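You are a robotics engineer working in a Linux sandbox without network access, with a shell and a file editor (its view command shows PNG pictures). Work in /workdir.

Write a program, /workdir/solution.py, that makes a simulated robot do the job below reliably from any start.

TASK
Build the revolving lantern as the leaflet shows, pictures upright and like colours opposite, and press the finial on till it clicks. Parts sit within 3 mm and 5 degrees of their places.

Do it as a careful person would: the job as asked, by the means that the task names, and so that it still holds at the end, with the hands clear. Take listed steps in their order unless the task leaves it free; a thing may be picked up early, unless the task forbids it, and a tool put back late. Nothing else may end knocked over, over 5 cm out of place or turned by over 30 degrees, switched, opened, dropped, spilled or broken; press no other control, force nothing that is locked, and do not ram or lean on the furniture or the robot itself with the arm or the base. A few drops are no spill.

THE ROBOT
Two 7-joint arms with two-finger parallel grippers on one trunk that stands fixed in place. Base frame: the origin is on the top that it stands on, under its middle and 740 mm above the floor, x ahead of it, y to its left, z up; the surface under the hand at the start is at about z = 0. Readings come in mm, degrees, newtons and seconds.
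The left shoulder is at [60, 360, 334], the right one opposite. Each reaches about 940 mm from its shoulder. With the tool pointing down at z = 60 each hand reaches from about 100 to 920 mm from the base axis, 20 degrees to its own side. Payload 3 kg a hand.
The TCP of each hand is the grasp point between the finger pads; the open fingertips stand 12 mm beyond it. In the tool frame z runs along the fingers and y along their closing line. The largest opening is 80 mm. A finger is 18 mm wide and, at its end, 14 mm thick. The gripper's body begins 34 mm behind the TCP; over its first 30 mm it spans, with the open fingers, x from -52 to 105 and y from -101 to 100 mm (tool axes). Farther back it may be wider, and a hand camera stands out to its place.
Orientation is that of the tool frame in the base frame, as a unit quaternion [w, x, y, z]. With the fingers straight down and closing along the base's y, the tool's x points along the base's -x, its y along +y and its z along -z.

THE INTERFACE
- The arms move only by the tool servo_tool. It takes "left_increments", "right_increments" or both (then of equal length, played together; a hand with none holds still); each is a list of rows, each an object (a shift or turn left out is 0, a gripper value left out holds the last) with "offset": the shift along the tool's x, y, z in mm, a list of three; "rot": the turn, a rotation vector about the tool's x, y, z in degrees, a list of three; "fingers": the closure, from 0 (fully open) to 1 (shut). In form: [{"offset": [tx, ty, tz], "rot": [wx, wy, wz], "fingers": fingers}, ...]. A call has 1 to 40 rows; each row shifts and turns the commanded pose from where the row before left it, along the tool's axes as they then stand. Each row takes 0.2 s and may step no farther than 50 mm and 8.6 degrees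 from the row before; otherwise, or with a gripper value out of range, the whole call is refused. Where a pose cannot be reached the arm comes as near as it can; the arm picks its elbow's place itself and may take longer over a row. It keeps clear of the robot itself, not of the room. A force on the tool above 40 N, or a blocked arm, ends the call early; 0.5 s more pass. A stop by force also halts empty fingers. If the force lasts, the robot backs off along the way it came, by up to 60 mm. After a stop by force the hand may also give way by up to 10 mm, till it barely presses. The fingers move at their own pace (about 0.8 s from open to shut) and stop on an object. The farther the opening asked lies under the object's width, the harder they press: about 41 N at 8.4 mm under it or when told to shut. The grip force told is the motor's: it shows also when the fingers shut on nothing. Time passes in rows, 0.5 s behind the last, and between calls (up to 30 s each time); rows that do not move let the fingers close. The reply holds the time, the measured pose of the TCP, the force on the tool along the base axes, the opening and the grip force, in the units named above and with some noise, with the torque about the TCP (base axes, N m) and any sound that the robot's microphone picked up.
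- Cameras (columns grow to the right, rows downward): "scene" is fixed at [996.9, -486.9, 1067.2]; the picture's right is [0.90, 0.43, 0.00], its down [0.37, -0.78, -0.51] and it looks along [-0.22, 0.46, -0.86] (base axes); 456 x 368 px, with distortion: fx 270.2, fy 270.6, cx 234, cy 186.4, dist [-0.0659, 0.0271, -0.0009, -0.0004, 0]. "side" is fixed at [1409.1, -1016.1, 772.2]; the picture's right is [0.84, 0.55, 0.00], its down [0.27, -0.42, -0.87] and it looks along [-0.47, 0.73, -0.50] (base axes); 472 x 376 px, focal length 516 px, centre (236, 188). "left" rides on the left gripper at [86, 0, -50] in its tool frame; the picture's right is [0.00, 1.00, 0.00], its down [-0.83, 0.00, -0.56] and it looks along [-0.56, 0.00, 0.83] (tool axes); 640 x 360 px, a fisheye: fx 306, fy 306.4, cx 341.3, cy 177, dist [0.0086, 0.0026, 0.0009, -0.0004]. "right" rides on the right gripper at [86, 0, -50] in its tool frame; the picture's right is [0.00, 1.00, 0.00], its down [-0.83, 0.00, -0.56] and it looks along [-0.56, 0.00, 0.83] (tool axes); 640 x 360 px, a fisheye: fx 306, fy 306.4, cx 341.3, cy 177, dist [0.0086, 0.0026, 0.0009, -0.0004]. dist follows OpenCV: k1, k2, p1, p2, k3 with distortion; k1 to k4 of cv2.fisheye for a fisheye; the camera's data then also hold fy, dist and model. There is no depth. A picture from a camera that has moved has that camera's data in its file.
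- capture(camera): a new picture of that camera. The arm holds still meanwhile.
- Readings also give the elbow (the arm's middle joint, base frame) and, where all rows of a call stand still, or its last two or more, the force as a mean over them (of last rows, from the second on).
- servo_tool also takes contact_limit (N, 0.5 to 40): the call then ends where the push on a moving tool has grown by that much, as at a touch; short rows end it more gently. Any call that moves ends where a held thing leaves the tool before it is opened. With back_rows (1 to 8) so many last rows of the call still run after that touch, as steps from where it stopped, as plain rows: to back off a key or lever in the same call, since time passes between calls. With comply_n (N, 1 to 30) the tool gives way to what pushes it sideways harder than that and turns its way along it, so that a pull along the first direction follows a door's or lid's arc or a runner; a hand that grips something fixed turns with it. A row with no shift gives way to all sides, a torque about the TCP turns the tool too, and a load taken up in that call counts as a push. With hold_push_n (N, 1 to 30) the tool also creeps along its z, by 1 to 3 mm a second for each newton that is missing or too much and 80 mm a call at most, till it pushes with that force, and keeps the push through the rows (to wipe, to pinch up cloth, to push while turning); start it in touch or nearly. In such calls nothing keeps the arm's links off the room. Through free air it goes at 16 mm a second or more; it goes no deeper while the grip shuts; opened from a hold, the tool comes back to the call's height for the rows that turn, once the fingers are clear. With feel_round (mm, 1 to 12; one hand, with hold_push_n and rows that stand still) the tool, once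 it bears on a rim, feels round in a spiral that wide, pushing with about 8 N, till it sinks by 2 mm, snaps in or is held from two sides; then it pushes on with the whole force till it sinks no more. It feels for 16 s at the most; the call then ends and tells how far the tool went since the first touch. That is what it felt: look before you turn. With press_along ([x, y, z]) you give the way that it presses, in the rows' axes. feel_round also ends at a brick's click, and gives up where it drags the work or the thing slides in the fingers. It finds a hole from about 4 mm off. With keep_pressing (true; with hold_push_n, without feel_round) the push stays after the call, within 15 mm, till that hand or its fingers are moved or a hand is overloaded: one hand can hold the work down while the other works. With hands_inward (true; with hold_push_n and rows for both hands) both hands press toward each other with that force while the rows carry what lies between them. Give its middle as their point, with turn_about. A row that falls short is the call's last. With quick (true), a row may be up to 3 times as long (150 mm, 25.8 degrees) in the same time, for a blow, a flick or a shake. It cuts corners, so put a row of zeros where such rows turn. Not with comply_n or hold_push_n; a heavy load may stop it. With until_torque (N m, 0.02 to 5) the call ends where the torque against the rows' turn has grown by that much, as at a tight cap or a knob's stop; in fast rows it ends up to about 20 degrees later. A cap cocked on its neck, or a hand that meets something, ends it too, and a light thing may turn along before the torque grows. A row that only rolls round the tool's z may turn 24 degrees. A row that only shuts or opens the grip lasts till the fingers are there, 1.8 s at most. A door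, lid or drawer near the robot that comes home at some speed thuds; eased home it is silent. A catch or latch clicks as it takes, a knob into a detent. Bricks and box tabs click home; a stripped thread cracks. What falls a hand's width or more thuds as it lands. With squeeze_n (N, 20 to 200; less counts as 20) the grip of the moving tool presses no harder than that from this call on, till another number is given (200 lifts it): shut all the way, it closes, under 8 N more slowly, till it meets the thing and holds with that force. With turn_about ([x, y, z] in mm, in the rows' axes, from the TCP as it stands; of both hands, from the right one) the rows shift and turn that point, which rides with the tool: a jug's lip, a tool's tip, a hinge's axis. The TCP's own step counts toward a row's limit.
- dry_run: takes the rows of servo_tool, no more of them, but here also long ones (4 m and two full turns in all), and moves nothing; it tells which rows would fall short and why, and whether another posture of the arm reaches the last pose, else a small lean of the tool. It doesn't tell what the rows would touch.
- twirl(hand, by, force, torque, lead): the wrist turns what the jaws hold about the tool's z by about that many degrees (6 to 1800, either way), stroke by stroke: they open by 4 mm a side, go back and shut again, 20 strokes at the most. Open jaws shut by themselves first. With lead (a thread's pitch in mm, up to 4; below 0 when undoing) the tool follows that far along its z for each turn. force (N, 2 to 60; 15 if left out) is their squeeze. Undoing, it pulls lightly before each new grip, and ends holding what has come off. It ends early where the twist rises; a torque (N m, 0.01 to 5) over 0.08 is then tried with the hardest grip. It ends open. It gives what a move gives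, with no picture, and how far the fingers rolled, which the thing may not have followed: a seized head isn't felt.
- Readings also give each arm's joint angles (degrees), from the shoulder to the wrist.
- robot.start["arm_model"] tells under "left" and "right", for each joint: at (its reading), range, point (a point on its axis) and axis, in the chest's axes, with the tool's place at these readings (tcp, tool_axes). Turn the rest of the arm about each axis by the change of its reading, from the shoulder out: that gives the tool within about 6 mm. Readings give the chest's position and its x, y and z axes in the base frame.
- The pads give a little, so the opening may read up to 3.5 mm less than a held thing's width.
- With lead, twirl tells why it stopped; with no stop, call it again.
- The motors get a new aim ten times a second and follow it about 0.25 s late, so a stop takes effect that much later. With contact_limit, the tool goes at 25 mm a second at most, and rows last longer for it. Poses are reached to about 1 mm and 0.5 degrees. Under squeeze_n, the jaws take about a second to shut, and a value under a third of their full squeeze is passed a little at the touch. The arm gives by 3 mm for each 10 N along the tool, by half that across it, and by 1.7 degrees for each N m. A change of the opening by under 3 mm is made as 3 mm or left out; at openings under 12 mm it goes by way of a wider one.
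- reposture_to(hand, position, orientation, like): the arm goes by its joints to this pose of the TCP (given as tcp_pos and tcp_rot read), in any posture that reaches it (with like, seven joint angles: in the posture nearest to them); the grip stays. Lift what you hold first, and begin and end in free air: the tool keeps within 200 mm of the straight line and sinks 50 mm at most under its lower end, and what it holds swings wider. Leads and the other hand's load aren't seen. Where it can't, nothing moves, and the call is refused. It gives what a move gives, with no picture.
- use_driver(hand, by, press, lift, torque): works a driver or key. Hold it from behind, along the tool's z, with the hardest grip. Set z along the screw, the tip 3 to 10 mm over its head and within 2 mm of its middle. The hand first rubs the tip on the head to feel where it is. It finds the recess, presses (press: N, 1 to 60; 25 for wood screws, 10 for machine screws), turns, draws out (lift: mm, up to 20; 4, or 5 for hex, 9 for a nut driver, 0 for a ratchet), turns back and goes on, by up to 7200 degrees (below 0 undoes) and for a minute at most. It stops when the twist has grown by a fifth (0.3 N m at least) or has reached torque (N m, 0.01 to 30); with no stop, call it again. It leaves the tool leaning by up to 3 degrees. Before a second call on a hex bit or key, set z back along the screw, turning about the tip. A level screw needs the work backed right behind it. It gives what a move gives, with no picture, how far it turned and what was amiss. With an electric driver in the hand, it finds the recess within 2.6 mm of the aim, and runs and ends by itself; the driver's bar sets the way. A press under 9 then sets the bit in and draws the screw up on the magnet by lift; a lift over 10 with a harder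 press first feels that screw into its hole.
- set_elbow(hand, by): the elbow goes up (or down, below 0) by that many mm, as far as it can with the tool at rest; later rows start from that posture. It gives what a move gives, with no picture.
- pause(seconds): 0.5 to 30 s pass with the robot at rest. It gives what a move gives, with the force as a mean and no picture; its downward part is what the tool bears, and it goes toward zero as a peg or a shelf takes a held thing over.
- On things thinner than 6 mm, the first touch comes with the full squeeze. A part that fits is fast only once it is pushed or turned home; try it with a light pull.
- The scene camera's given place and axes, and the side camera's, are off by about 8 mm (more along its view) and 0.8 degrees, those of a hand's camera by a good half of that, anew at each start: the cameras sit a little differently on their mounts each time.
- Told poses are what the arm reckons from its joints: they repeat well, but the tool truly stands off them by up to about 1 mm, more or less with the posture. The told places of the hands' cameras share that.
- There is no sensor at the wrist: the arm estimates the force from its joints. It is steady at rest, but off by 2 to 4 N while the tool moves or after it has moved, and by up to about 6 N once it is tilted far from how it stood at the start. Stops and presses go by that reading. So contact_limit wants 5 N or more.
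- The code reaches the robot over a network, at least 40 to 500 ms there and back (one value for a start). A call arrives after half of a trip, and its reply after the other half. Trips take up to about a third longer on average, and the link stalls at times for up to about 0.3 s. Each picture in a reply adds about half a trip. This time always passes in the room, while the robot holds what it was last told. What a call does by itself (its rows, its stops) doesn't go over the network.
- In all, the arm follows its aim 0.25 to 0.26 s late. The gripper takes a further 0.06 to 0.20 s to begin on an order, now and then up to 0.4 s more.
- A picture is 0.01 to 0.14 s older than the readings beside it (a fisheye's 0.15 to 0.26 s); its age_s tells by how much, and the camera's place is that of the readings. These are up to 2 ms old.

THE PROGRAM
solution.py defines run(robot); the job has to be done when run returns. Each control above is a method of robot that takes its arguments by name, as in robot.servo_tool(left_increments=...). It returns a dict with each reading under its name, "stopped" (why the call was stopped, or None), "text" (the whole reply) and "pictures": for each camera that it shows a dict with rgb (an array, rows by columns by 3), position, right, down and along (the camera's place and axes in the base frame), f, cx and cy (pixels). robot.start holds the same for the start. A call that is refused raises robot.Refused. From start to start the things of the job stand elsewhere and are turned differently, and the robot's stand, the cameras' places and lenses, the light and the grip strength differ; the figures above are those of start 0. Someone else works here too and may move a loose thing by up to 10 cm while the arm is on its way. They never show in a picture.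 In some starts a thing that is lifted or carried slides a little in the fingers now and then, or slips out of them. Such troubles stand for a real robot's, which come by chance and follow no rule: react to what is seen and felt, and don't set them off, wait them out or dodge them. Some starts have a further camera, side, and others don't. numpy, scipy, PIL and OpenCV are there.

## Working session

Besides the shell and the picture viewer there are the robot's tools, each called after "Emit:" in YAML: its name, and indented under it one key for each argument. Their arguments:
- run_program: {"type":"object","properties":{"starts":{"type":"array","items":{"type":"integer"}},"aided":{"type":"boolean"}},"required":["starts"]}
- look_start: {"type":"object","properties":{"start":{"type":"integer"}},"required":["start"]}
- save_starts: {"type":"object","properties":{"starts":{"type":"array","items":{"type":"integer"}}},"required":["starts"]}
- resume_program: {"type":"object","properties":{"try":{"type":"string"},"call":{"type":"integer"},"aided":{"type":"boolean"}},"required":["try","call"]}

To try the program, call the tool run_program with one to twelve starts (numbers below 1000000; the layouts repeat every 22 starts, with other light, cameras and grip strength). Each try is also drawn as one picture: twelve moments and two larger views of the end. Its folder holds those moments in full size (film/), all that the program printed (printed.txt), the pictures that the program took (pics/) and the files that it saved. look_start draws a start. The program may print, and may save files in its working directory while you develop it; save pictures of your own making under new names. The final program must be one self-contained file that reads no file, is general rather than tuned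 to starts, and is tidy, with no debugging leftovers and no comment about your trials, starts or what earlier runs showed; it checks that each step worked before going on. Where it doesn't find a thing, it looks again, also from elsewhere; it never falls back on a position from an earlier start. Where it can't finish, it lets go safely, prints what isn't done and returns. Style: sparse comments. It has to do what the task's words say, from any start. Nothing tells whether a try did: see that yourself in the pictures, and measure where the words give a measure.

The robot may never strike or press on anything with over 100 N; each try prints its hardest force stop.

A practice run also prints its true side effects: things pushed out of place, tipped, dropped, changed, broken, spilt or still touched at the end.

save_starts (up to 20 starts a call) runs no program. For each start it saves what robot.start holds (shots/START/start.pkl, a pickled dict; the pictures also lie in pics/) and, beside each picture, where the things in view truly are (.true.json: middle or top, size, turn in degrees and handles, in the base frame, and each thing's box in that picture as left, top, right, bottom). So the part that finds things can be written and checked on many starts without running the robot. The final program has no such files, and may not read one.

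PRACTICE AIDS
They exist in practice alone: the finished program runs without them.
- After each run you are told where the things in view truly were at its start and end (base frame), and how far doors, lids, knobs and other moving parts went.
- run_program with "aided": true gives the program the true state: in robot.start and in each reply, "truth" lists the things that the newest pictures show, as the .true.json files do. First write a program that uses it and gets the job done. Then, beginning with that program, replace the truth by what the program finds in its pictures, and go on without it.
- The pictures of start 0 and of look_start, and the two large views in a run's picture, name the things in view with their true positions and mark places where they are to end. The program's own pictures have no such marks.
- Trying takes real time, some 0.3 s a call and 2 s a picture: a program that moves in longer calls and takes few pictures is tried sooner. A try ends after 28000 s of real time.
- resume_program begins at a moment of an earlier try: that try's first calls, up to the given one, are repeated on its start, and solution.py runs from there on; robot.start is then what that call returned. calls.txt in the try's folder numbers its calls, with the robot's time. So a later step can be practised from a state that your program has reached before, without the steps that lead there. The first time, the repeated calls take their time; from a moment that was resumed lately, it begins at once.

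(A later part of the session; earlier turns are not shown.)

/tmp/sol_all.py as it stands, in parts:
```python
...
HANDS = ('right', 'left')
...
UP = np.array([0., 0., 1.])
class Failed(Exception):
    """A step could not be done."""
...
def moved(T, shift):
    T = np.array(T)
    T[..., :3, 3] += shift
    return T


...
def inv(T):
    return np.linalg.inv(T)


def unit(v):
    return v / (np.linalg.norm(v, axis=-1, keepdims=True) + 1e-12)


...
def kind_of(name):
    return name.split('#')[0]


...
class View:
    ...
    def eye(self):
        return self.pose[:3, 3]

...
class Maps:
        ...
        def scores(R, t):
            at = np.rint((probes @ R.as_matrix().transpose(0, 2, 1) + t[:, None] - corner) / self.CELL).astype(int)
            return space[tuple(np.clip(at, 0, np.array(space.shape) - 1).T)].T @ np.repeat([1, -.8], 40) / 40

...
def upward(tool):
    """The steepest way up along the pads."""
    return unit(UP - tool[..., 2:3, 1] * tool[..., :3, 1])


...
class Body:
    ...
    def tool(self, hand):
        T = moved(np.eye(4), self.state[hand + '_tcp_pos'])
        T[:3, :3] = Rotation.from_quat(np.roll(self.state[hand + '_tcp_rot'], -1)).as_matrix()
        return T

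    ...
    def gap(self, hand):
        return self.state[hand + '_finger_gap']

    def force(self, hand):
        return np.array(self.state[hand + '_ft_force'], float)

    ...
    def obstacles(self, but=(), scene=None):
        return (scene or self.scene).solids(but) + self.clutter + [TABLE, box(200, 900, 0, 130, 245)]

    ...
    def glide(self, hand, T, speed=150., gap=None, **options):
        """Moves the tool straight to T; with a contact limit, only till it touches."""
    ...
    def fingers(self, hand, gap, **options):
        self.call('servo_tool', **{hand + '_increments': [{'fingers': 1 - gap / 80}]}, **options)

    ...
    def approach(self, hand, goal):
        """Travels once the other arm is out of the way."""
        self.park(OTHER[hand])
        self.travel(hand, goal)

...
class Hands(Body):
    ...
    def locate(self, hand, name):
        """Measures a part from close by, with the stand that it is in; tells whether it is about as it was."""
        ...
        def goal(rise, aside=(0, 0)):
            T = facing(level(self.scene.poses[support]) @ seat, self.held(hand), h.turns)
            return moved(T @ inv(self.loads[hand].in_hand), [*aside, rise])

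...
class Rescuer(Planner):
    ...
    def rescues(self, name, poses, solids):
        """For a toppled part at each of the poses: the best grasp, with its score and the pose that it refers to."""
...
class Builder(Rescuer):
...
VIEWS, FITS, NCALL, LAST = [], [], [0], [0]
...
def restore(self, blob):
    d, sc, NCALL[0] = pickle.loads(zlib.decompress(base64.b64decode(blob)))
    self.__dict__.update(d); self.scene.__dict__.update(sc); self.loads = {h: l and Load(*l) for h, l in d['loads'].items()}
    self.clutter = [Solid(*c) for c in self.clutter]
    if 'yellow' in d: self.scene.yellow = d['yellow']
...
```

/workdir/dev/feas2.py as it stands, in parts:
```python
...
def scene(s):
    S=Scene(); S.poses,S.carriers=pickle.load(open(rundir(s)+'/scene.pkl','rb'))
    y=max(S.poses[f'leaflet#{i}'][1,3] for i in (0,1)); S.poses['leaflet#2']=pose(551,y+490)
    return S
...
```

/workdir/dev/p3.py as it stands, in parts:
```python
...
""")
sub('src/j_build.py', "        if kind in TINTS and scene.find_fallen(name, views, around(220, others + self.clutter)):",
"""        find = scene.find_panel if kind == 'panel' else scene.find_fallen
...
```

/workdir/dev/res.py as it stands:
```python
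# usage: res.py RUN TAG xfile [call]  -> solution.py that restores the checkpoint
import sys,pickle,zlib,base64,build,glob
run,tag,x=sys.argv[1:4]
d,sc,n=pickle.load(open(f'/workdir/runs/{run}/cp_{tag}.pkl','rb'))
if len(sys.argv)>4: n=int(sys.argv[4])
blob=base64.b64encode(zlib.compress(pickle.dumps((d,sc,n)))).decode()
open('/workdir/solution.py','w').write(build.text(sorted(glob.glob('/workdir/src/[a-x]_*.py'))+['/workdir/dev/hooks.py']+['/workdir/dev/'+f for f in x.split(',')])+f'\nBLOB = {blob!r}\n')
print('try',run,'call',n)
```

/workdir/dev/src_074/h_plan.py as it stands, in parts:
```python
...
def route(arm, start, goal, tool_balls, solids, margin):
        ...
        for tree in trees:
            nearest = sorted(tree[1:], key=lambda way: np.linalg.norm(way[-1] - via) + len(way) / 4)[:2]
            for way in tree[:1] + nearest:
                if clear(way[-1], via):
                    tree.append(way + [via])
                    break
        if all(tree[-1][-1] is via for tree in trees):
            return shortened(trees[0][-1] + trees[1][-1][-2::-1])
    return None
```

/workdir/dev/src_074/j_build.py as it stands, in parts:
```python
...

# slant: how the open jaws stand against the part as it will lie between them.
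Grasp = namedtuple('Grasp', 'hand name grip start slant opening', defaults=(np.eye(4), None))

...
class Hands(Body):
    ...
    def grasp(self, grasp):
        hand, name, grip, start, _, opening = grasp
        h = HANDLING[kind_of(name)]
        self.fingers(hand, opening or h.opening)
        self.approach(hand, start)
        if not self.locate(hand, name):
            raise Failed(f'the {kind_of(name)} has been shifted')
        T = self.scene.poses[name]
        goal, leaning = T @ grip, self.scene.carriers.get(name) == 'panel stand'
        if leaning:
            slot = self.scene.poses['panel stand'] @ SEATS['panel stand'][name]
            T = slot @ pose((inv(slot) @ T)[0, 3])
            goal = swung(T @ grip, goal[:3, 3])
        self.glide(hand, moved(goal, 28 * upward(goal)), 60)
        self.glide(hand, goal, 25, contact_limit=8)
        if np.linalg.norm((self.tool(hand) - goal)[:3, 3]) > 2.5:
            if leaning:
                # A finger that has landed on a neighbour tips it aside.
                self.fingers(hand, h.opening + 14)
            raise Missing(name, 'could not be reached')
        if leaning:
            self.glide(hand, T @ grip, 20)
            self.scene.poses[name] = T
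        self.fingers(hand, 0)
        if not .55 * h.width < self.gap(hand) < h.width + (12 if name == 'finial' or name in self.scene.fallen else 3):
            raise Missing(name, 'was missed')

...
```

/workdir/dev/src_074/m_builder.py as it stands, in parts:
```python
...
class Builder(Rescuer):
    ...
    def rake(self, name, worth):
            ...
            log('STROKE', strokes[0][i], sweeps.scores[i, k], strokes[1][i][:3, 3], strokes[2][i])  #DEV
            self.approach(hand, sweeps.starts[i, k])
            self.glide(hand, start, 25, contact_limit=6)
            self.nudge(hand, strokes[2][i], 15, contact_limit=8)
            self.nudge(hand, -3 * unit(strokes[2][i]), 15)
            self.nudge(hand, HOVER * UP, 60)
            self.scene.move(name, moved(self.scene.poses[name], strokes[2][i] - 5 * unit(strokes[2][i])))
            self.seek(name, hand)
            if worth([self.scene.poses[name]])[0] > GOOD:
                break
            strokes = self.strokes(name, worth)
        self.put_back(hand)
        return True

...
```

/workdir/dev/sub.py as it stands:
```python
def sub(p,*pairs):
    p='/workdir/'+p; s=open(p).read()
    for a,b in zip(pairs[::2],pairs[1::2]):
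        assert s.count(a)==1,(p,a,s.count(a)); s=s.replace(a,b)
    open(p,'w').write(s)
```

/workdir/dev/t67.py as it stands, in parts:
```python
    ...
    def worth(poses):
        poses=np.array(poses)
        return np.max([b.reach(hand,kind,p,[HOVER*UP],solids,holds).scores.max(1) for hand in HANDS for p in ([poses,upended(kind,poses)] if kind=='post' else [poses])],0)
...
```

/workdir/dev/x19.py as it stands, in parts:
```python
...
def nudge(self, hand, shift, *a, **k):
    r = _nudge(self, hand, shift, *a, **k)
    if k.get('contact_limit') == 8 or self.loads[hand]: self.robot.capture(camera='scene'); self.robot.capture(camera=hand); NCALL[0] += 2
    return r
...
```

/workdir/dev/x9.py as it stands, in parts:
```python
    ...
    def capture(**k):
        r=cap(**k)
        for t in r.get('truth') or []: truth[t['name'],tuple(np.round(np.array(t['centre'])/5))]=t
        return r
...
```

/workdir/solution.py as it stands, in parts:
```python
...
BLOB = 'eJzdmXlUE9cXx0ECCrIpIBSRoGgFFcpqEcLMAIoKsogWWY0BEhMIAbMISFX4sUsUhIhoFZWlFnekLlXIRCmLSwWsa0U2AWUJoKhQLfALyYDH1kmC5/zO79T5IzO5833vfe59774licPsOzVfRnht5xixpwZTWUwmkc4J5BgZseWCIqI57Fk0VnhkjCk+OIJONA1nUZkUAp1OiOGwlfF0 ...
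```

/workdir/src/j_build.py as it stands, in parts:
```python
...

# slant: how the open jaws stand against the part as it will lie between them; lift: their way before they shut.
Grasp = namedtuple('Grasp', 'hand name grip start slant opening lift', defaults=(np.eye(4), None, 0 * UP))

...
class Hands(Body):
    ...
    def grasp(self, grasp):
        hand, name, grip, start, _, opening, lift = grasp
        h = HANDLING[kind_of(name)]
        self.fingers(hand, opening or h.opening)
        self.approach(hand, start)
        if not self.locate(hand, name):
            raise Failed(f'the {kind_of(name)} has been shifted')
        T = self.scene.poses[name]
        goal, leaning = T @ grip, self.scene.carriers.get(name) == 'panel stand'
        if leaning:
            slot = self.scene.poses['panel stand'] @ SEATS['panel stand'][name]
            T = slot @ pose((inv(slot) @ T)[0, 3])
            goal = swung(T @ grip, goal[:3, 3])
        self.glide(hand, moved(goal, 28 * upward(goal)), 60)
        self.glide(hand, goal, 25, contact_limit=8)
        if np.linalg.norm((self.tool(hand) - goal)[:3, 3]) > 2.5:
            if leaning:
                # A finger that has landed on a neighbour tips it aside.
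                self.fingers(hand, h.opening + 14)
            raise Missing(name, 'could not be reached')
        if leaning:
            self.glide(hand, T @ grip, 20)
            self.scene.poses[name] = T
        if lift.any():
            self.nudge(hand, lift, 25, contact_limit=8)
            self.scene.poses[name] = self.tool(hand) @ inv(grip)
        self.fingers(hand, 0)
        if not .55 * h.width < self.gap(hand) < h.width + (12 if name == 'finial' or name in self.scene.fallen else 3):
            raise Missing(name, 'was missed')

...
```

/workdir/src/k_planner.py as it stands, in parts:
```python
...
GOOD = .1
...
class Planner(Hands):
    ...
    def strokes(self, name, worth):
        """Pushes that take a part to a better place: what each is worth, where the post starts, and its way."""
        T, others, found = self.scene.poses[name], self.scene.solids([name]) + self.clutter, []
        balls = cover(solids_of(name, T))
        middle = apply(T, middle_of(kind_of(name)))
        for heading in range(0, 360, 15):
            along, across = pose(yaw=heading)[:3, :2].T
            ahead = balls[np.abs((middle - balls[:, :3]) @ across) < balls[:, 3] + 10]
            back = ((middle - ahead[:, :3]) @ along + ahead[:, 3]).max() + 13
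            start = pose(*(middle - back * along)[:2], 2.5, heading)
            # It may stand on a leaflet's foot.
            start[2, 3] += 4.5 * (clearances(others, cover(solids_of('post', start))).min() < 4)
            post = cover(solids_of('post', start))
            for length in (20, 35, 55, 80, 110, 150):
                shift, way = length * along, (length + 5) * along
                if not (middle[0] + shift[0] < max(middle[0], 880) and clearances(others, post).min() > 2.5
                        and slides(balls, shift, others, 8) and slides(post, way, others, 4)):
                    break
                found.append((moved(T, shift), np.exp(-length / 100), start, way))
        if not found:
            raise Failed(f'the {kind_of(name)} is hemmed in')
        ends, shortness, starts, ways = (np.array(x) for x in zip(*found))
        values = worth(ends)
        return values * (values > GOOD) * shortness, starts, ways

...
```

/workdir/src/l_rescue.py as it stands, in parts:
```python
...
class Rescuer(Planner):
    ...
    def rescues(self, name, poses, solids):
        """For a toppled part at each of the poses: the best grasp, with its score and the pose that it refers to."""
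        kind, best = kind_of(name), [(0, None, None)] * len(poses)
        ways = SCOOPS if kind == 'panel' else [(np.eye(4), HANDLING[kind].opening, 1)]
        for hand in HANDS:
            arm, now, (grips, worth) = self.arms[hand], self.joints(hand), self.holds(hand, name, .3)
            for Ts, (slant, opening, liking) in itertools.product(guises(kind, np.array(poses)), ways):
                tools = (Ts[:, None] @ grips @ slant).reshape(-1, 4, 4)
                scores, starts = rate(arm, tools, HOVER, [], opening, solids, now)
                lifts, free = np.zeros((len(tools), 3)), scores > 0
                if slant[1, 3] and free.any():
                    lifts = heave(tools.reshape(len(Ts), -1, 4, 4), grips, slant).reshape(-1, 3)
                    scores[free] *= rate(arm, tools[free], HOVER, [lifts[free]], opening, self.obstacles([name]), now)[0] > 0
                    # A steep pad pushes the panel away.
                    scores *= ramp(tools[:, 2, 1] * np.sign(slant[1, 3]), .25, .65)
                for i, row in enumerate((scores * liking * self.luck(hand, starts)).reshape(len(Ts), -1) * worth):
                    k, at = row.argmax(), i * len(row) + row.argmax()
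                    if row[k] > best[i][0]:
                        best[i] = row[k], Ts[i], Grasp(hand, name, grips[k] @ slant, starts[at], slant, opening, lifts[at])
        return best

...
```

View /workdir/view/m.png

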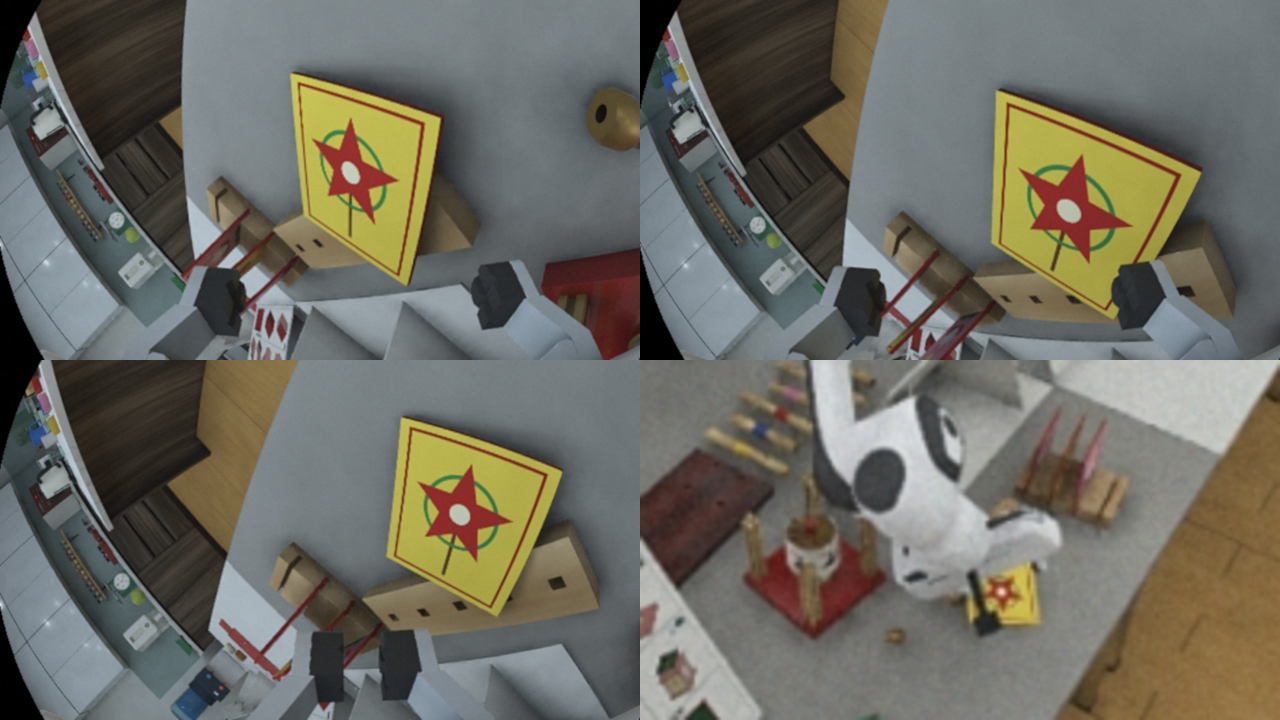

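```bash
cd /workdir/dev; cat > x20.py <<'E'
def truth(b, hand):
    r = b.robot.capture(camera=hand); NCALL[0] += 1
    return [(t['centre'], t.get('tilt')) for t in r.get('truth') or [] if ('lantern panel' in t['name'] and t['centre'][1] < 200 and t['centre'][0] > 690)]
def run(robot):
    b = Builder(robot); restore(b, BLOB); name = 'panel#0'
    try:
        score, T, g = b.rescues(name, [b.scene.poses[name]], b.obstacles())[0]; hand = g.hand
        b.fingers(hand, 80); b.approach(hand, g.start); b.locate(hand, name); goal = b.scene.poses[name] @ g.grip
        n = goal[:3, 1] * np.sign(goal[2, 1]); ahead = unit(n * [1, 1, 0]); print(n, goal[:3, 2], truth(b, hand))
        b.glide(hand, moved(goal, 28 * upward(goal)), 60); b.glide(hand, goal, 25); print('at', b.force(hand), truth(b, hand))
        for shift, speed in STEPS(n, ahead, goal[:3, 2]):
            b.nudge(hand, shift, speed); print(shift, truth(b, hand))
        b.fingers(hand, 0); print('gap', b.gap(hand), truth(b, hand))
    except Exception: print(traceback.format_exc()[-600:])
STEPS = lambda n, a, z: [(4 * n + 5 * z * [1, 1, 0], 25), (10 * UP + 3 * a, 50), (10 * UP + 4 * a, 50), (10 * UP + 6 * a, 50), (10 * UP + 8 * a, 50)]
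E
python res.py 074_start4 seek389 x20.py
```

```text
try 074_start4 call 388
```

Emit:
resume_program:
  try: "074_start4"
  call: 388
  aided: true

```text
start 4: the program ran to its end; ended at 668 s after 21 calls; force stops 0; side effects: none; picture: runs/079_start4/film.png
truly, at the start (base frame, mm): lantern base middle [573.0, -8.0, 11.0], turned -100.0 degrees; lantern light middle [824.0, -20.0, 9.0], turned -155.0 degrees; spindle middle [731.0, 84.0, 47.0], turned 83.0 degrees; paper drum middle [854.0, 73.0, 36.0], turned 127.0 degrees; grooved post middle [736.0, 124.0, 73.0], turned 83.0 degrees; grooved post middle [741.0, 164.0, 73.0], turned 83.0 degrees; grooved post middle [745.0, 203.0, 73.0], turned 83.0 degrees; grooved post middle [750.0, 243.0, 73.0], turned 83.0 degrees; yellow lantern panel middle [823.0, 345.0, 63.0], turned 97.0 degrees; pink lantern panel middle [790.0, 341.0, 63.0], turned 97.0 degrees; yellow lantern panel middle [752.0, 336.0, 63.0], turned 97.0 degrees; pink lantern panel middle [714.0, 331.0, 63.0], turned 97.0 degrees; top frame middle [828.0, -411.0, 17.0], turned -92.0 degrees; lantern roof middle [788.0, -222.0, 31.0], turned 60.0 degrees; finial middle [716.0, -29.0, 9.0], turned -152.0 degrees; gift box leaflet middle [551.0, 770.0, 133.0], turned 90.0 degrees
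truly, at the end (base frame, mm): lantern base middle [574.0, -8.0, 11.0], turned -100.0 degrees; lantern light middle [574.0, -7.0, 27.0], turned -90.0 degrees; paper drum middle [574.0, -7.0, 87.0], turned 12.0 degrees; grooved post middle [530.0, 54.0, 73.0], turned -10.0 degrees; grooved post middle [512.0, -51.0, 73.0], turned -10.0 degrees; grooved post middle [635.0, 35.0, 73.0], turned -10.0 degrees; grooved post middle [617.0, -69.0, 73.0], turned -9.0 degrees; yellow lantern panel middle [780.0, 107.0, 17.0], turned 40.0 degrees; pink lantern panel middle [809.0, 343.0, 63.0], turned 98.0 degrees; yellow lantern panel middle [775.0, 338.0, 62.0], turned 98.0 degrees; pink lantern panel middle [737.0, 333.0, 62.0], turned 98.0 degrees; top frame middle [828.0, -411.0, 17.0], turned -92.0 degrees; lantern roof middle [788.0, -222.0, 31.0], turned 60.0 degrees; finial middle [716.0, -29.0, 9.0], turned -152.0 degrees; post stand middle [739.0, 165.0, 9.0], turned 84.0 degrees; slotted panel stand middle [790.0, 340.0, 13.0], turned 98.0 degrees
[0.7  0.42 0.57] [ 0.37  0.47 -0.8 ] [([767.0, 100.0, 19.0], 100)]
at [-3.4 -1.3  4.6] [([767.0, 100.0, 19.0], 100)]
[4.65 4.04 2.28] [([768.0, 101.0, 19.0], 100)]
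[ 2.57  1.55 10.  ] [([773.0, 104.0, 20.0], 99)]
[ 3.43  2.06 10.  ] [([780.0, 107.0, 17.0], 98)]
[ 5.14  3.1  10.  ] [([780.0, 107.0, 17.0], 98)]
[ 6.85  4.13 10.  ] [([780.0, 107.0, 17.0], 98)]
gap 0.0 [([780.0, 107.0, 17.0], 98)]
```

```bash
cd /workdir; cp dev/src_074/l_rescue.py src/l_rescue.py; cat > /tmp/e.py <<'E'
from sub import sub
sub('src/j_build.py',
'''# slant: how the open jaws stand against the part as it will lie between them; lift: their way before they shut.
Grasp = namedtuple('Grasp', 'hand name grip start slant opening lift', defaults=(np.eye(4), None, 0 * UP))''',
'''# slant: how the open jaws stand against the part as it will lie between them.
Grasp = namedtuple('Grasp', 'hand name grip start slant opening', defaults=(np.eye(4), None))''',
"hand, name, grip, start, _, opening, lift = grasp", "hand, name, grip, start, _, opening = grasp",
'''        if lift.any():
            self.nudge(hand, lift, 25, contact_limit=8)
            self.scene.poses[name] = self.tool(hand) @ inv(grip)
''', '')
sub('src/k_planner.py', '''            raise Failed(f'the {kind_of(name)} is hemmed in')
''', '''            return None
''', '''what each is worth, where the post starts, and its way."""''', '''what each is worth, where the post starts, and its way; or None."""''')
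sub('src/m_builder.py', '''        for hand in HANDS:
            sweeps = self.sweeps(hand, strokes).scores.max(0)''', '''        if not strokes:
            return False
        for hand in HANDS:
            sweeps = self.sweeps(hand, strokes).scores.max(0)''',
'''            if worth([self.scene.poses[name]])[0] > GOOD:
                break
            strokes = self.strokes(name, worth)
''', '''            strokes = worth([self.scene.poses[name]])[0] <= GOOD and self.strokes(name, worth)
            if not strokes:
                break
''')
E
PYTHONPATH=dev python /tmp/e.py; diff -r src dev/src_074 | grep -c '^[<>]'; cat src/g_scene.py; cat dev/ev.sh dev/ev2.sh; python dev/build.py dev/hooks.py dev/x3.py
```

```text
68


# ---------------------------------------------------------------- the scene

LYING_FINIAL = pose(pitch=109) @ pose(*-middle_of('finial'))
FINIAL_REST = pose(z=10.4) @ LYING_FINIAL
ON_TABLE, ANYHOW = [6, 6, 0, 0, 0, 6], [4, 4, 4, 6, 6, 6]
# How far a part that rests somewhere may be off its assumed pose (shifts, then turns).
PLAY = {'frame': [6, 6, 3, 5, 5, 6], 'light': [6, 6, 0, 0, 0, 0], 'drum': [6, 6, 0, 0, 0, 0],
        'finial': [6, 6, 0, 0, 15, 20], 'post': [.3, .3, 0, 1, 1, 1], 'spindle': [.3, .3, 0, 1, 1, 0],
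        'panel': [1.5, .8, 0, 2, 0, .7], 'leaflet': [10, 20, 0, 0, 0, 2]}
# Where a measurement from close by starts: what holds parts may have turned, and panels lean in their slots.
STARTS = {'panel': [pose(y=y, roll=lean) for y, lean in grid((0, -4, 4), (0, -2.5, 2.5, -5, 5))],
          'finial': [pose(x, y, 0, *turn) @ LYING_FINIAL for x, y in [(0, 0), *circle(5, 4)]
                     for turn in [(0, -109), *grid(range(0, 360, 45), (0, -17))]],
          **dict.fromkeys(('panel stand', 'post stand', 'base'),
                          [pose(y=y, yaw=turn) for y, turn in ((0, 0), (0, -6), (0, 6), (-4, 0), (4, 0))])}
LOOSE = ('base', 'frame', 'roof', 'post stand', 'panel stand', 'drum', 'light', 'finial')
SEATS = {'post stand': {'spindle': pose(-80, 0, 6), **{f'post#{i}': pose(x, 0, 7) for i, x in enumerate(POST_SLOTS)}},
         'panel stand': {f'panel#{i}': pose(0, y, 8) for i, y in enumerate(PANEL_SLOTS)}}
TABLE = box(1500, 1500, -50, 0)
FOUND, FALLEN = .25, .15
# Spots (x, z) in the right half of each picture that are dark only when it is upright.
PICTURES = {'pink': [(15, 20), (20, 20), (25, 20), (17, 41), (21, 44), (25, 46)],
            'yellow': [(3, 74), (2.5, 78), (7, 69), (21, 69), (2, 50)]}


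class Scene:
    """The poses of all known things by name, what each stands in or is built on, and which are at a slant."""

    def __init__(self):
        self.poses, self.carriers, self.fallen, self.yellow = {}, {}, set(), set()

    def copy(self):
        scene = Scene()
        scene.poses, scene.carriers = dict(self.poses), dict(self.carriers)
        return scene

    def riders(self, name):
        return [rider for rider, carrier in self.carriers.items() if carrier == name]

    def solids(self, but=()):
        return [s for name, T in self.poses.items() if name not in but for s in solids_of(name, T)]

    def move(self, name, T):
        if name not in self.poses:
            for rider, seat in SEATS.get(name, {}).items():
                self.poses[rider], self.carriers[rider] = seat, name
        change = T @ inv(self.poses.get(name, np.eye(4)))
        self.poses.update({rider: change @ self.poses[rider] for rider in self.riders(name)})
        self.poses[name] = T

    def straighten(self):
        """Parts lean loosely in their stands; for planning they count as upright."""
        for stand, seats in SEATS.items():
            self.poses.update({name: self.poses[stand] @ seats[name] for name in self.riders(stand)})

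    def measure(self, name, views, start=None, reaches=(8, 4, 2)):
        kind, T = kind_of(name), self.poses[name] if start is None else start
        pivot, play = footing(kind, T) if kind == 'finial' else T, PLAY.get(kind, ON_TABLE)
        if name in self.fallen:
            # One picture hardly tells height from distance.
            pivot, play = footing(kind, T), ANYHOW if len(views) > 1 else [4, 4, .7, 1.5, 1.5, 6]
        views = [v for v in views if np.linalg.norm(v.project(T[:3, 3]) - v.centre) < 400]
        if not views:
            return T, 0.
        return fit(views, (STRAY if name in self.fallen else LOOKS)[kind], T, play, self.solids([name]), pivot, reaches)

    def pinpoint(self, name, views, start):
        offsets = STARTS.get(kind_of(name), [np.eye(4)])
        start = footing(name, start) if name == 'finial' else start
        return max((self.measure(name, views, start @ offset) for offset in offsets), key=lambda f: f[1])

    def find_leaflets(self, views):
        found = [self.measure('leaflet', views, T @ pose(yaw=facing), (12, 6, 3))
                 for _, T in Maps(views, [], (440, 720)).find('leaflet', 8) for facing in (0, 180)]
        kept = []
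        for T, share in sorted(found, key=lambda f: -f[1]):
            if share > .55 and all(abs(T[1, 3] - other[1, 3]) > 420 for other in kept):
                kept.append(T)
        self.poses.update({f'leaflet#{i}': T for i, T in enumerate(kept)})
        return len(kept)

    def find(self, kind, views, maps):
        """Puts a loose part where it fits best, apart from the other things; tells whether it was found."""
        best, others = (0., None), self.solids([kind] + self.riders(kind))
        for score, T in maps.find(kind, 6 if kind == 'finial' else 2):
            if score < .4 or clearances(others, np.r_[T[:2, 3], 9, 9][None])[0] < -3:
                continue
            starts = {'frame': [T @ pose(z=12), T], 'finial': [T @ FINIAL_REST, T @ pose(8, yaw=180) @ FINIAL_REST]}
            for start in starts.get(kind, [T]):
                trial = self.copy()
                trial.move(kind, start)
                found, share = trial.measure(kind, views)
                best = max(best, (share * score, found), key=lambda b: b[0])
        if best[0] > FOUND:
            self.note(kind, best[1])
        return best[0] > FOUND

    def find_fallen(self, name, views, maps):
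        """Puts a part where it fits best at any slant and height; tells whether it was found."""
        kind, others, best = kind_of(name), self.solids([name]), (FALLEN, None)
        perched = [found for floor in (20, 136) if kind in ('drum', 'roof', 'frame') for found in maps.find(kind, 1, floor)]
        for score, T in maps.find_fallen(kind, TINTS[kind]) + perched:
            T, share = fit(views, STRAY[kind], T, ANYHOW, others, footing(kind, T))
            self.dbg = sorted(getattr(self, 'dbg', []) + [(round(score * share, 2), round(share, 2), *apply(T, middle_of(kind)).round().astype(int).tolist())])[-4:]  #DEV
            if score * share > best[0] and clearances(others + [TABLE], cover(solids_of(kind, T))).min() > -6:
                best = score * share, T
        if best[1] is None:
            return False
        T = best[1]
        if kind in ('post', 'frame') and T[2, 2] < 0:
            T = upended(kind, T)
        # It is turned about its axis, as far as it looks the same, till its y is level and its x points down.
        turn = np.degrees(np.arctan2(-T[2, 1], -T[2, 0]))
        if kind in ('light', 'spindle', 'finial') or kind == 'post' and T[2, 2] < .9:
            T = T @ pose(yaw=turn)
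        self.note(name, T, slanted=kind != 'finial')
        return True

    def find_panel(self, name, views, maps):
        """The same for a panel; its picture tells which edge is the top."""
        tint, others, middle = 'yellow' if name in self.yellow else 'pink', self.solids([name]), middle_of('panel')
        known = [apply(T, middle) for other, T in self.poses.items()
                 if kind_of(other) == 'panel' and other != name and (other in self.yellow) == (name in self.yellow)]
        guesses = [*maps.find_panels(tint), *(T for _, T in maps.find_fallen('panel', tint, 6))]
        found = [fit(views, LOOKS['panel'], T, ANYHOW, others, footing('panel', T)) for T in guesses]
        found = [(share, T) for T, share in found if share > .5 and apply(T, middle)[2] > -4
                 and all(np.linalg.norm(apply(T, middle) - other) > 18 for other in known)]
        if not found:
            return False
        T = max(found, key=lambda f: f[0])[1]

        def darkness(T):
            total = 0
            for v in views:
                towards = unit(v.eye - apply(T, middle)) @ T[:3, 1]
                face = moved(T, 2 * np.sign(towards) * T[:3, 1])
                marks = apply(face, [(s * x, 0, z) for x, z in PICTURES[tint] for s in (-1, 1)])
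                ground = np.median(v.colours(apply(face, grid(range(-36, 37, 12), [0], range(10, 100, 11))))[:, 1])
                total += towards**2 * ramp(v.colours(marks)[:, 1] / ground, .8, .4)[v.sees(marks, others)].sum()
            return total

        log('   PICTURE', round(darkness(T), 2), round(darkness(upended('panel', T)), 2), max(f[0] for f in found))  #DEV
        self.note(name, max(T, upended('panel', T), key=darkness), slanted=True)
        return True

    def note(self, name, T, carrier=None, slanted=False):
        self.move(name, T)
        self.carriers.pop(name, None)
        self.fallen.discard(name)
        if carrier:
            self.carriers[name] = carrier
        if slanted:
            self.fallen.add(name)

    def yellowness(self, panel, views):
        points, solids = apply(self.poses[panel], grid(range(-36, 37, 6), (-2, 2), range(30, 101, 5))), self.solids()
        rgb = np.vstack([v.colours(points)[v.sees(points, solids, 1)] for v in views])
        return np.median(np.log((rgb[:, 1] + .02) / (rgb[:, 2] + .02)))
#!/bin/bash
# events of runs, compact
for r in "$@"; do echo "#### $r"; python - "$r" <<'PY'
import sys,re
out=[]
for i,l in enumerate(open(f'/workdir/runs/{sys.argv[1]}/log.txt'),1):
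    w=l.split()
    if not w: continue
    if w[0]=='JOB': out.append(f'\n{i}:{w[1]} {w[2][0]}{w[3]} s{w[4]} t{w[6]}')
    elif w[0]=='SHORT': out.append(f'S{float(w[2]):.1f}')
    elif w[0]=='CHECK': out.append('C'+w[1]+re.sub(r'\s+',' ',l[l.index('['):l.index(']')+1]))
    elif w[0]=='NOTE' and w[1] in('witness','refused'): out.append(w[1][0]+w[2])
    elif w[0]=='PUSHED': out.append(f'P{float(w[2]):.1f}')
    elif w[0] in('SALVAGE','TROUBLE','DRAG','RAKE','STROKE','Traceback','NOTE'): out.append(f'<{i}:'+' '.join(w)[:75]+'>')
    elif w[0]=='ROUTE' and w[2]!='25': out.append(f'[m{w[2]}/{w[3]}]')
    elif w[0]=='carry': out.append(f'<{i}:carry>')
    elif 'EXTRA' in l and 'stopped in' not in l: out.append(f'<{i}:'+l.split('EXTRA')[1].strip()[:60]+'>')
print(' '.join(out))
PY
done
#!/bin/bash
# only the unusual events
for r in "$@"; do echo "#### $r $(grep -c "'heard': 'snap'" /workdir/runs/$r/log.txt) snap $(grep RSS /workdir/runs/$r/log.txt)"; /workdir/dev/ev.sh $r | sed -E 's/<[0-9]+:NOTE (posture|helper|deep|onward|press)[^>]*> ?//g; s/\[m[0-9]+\/[0-9]+\] ?//g' | python -c "
import sys,re
for l in list(sys.stdin)[1:]:
    m=re.search(r'C([0-9.]+)\[(.*?)\]',l)
    odd=not m or float(m[1])<.55 or max(abs(float(x)) for x in m[2].split())>1.5 or len(re.findall(r' [SP]-?[0-9]',l))>1 or re.search('TROUBLE|slid|SALV|RAKE|DRAG|carry|heard.: .[^s]| r[0-9] ',l[12:].replace(' r0 s',' ').replace(' r1 s',' ').replace(' r2 s',' ').replace(' r3 s',' ')) or ' w' not in l
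    if odd and l.strip(): print(re.sub(r'(<\d+:(?:DRAG|RAKE|STROKE) [^>]{0,34})[^>]*>',r'\1>',l.rstrip()))
"; done
```

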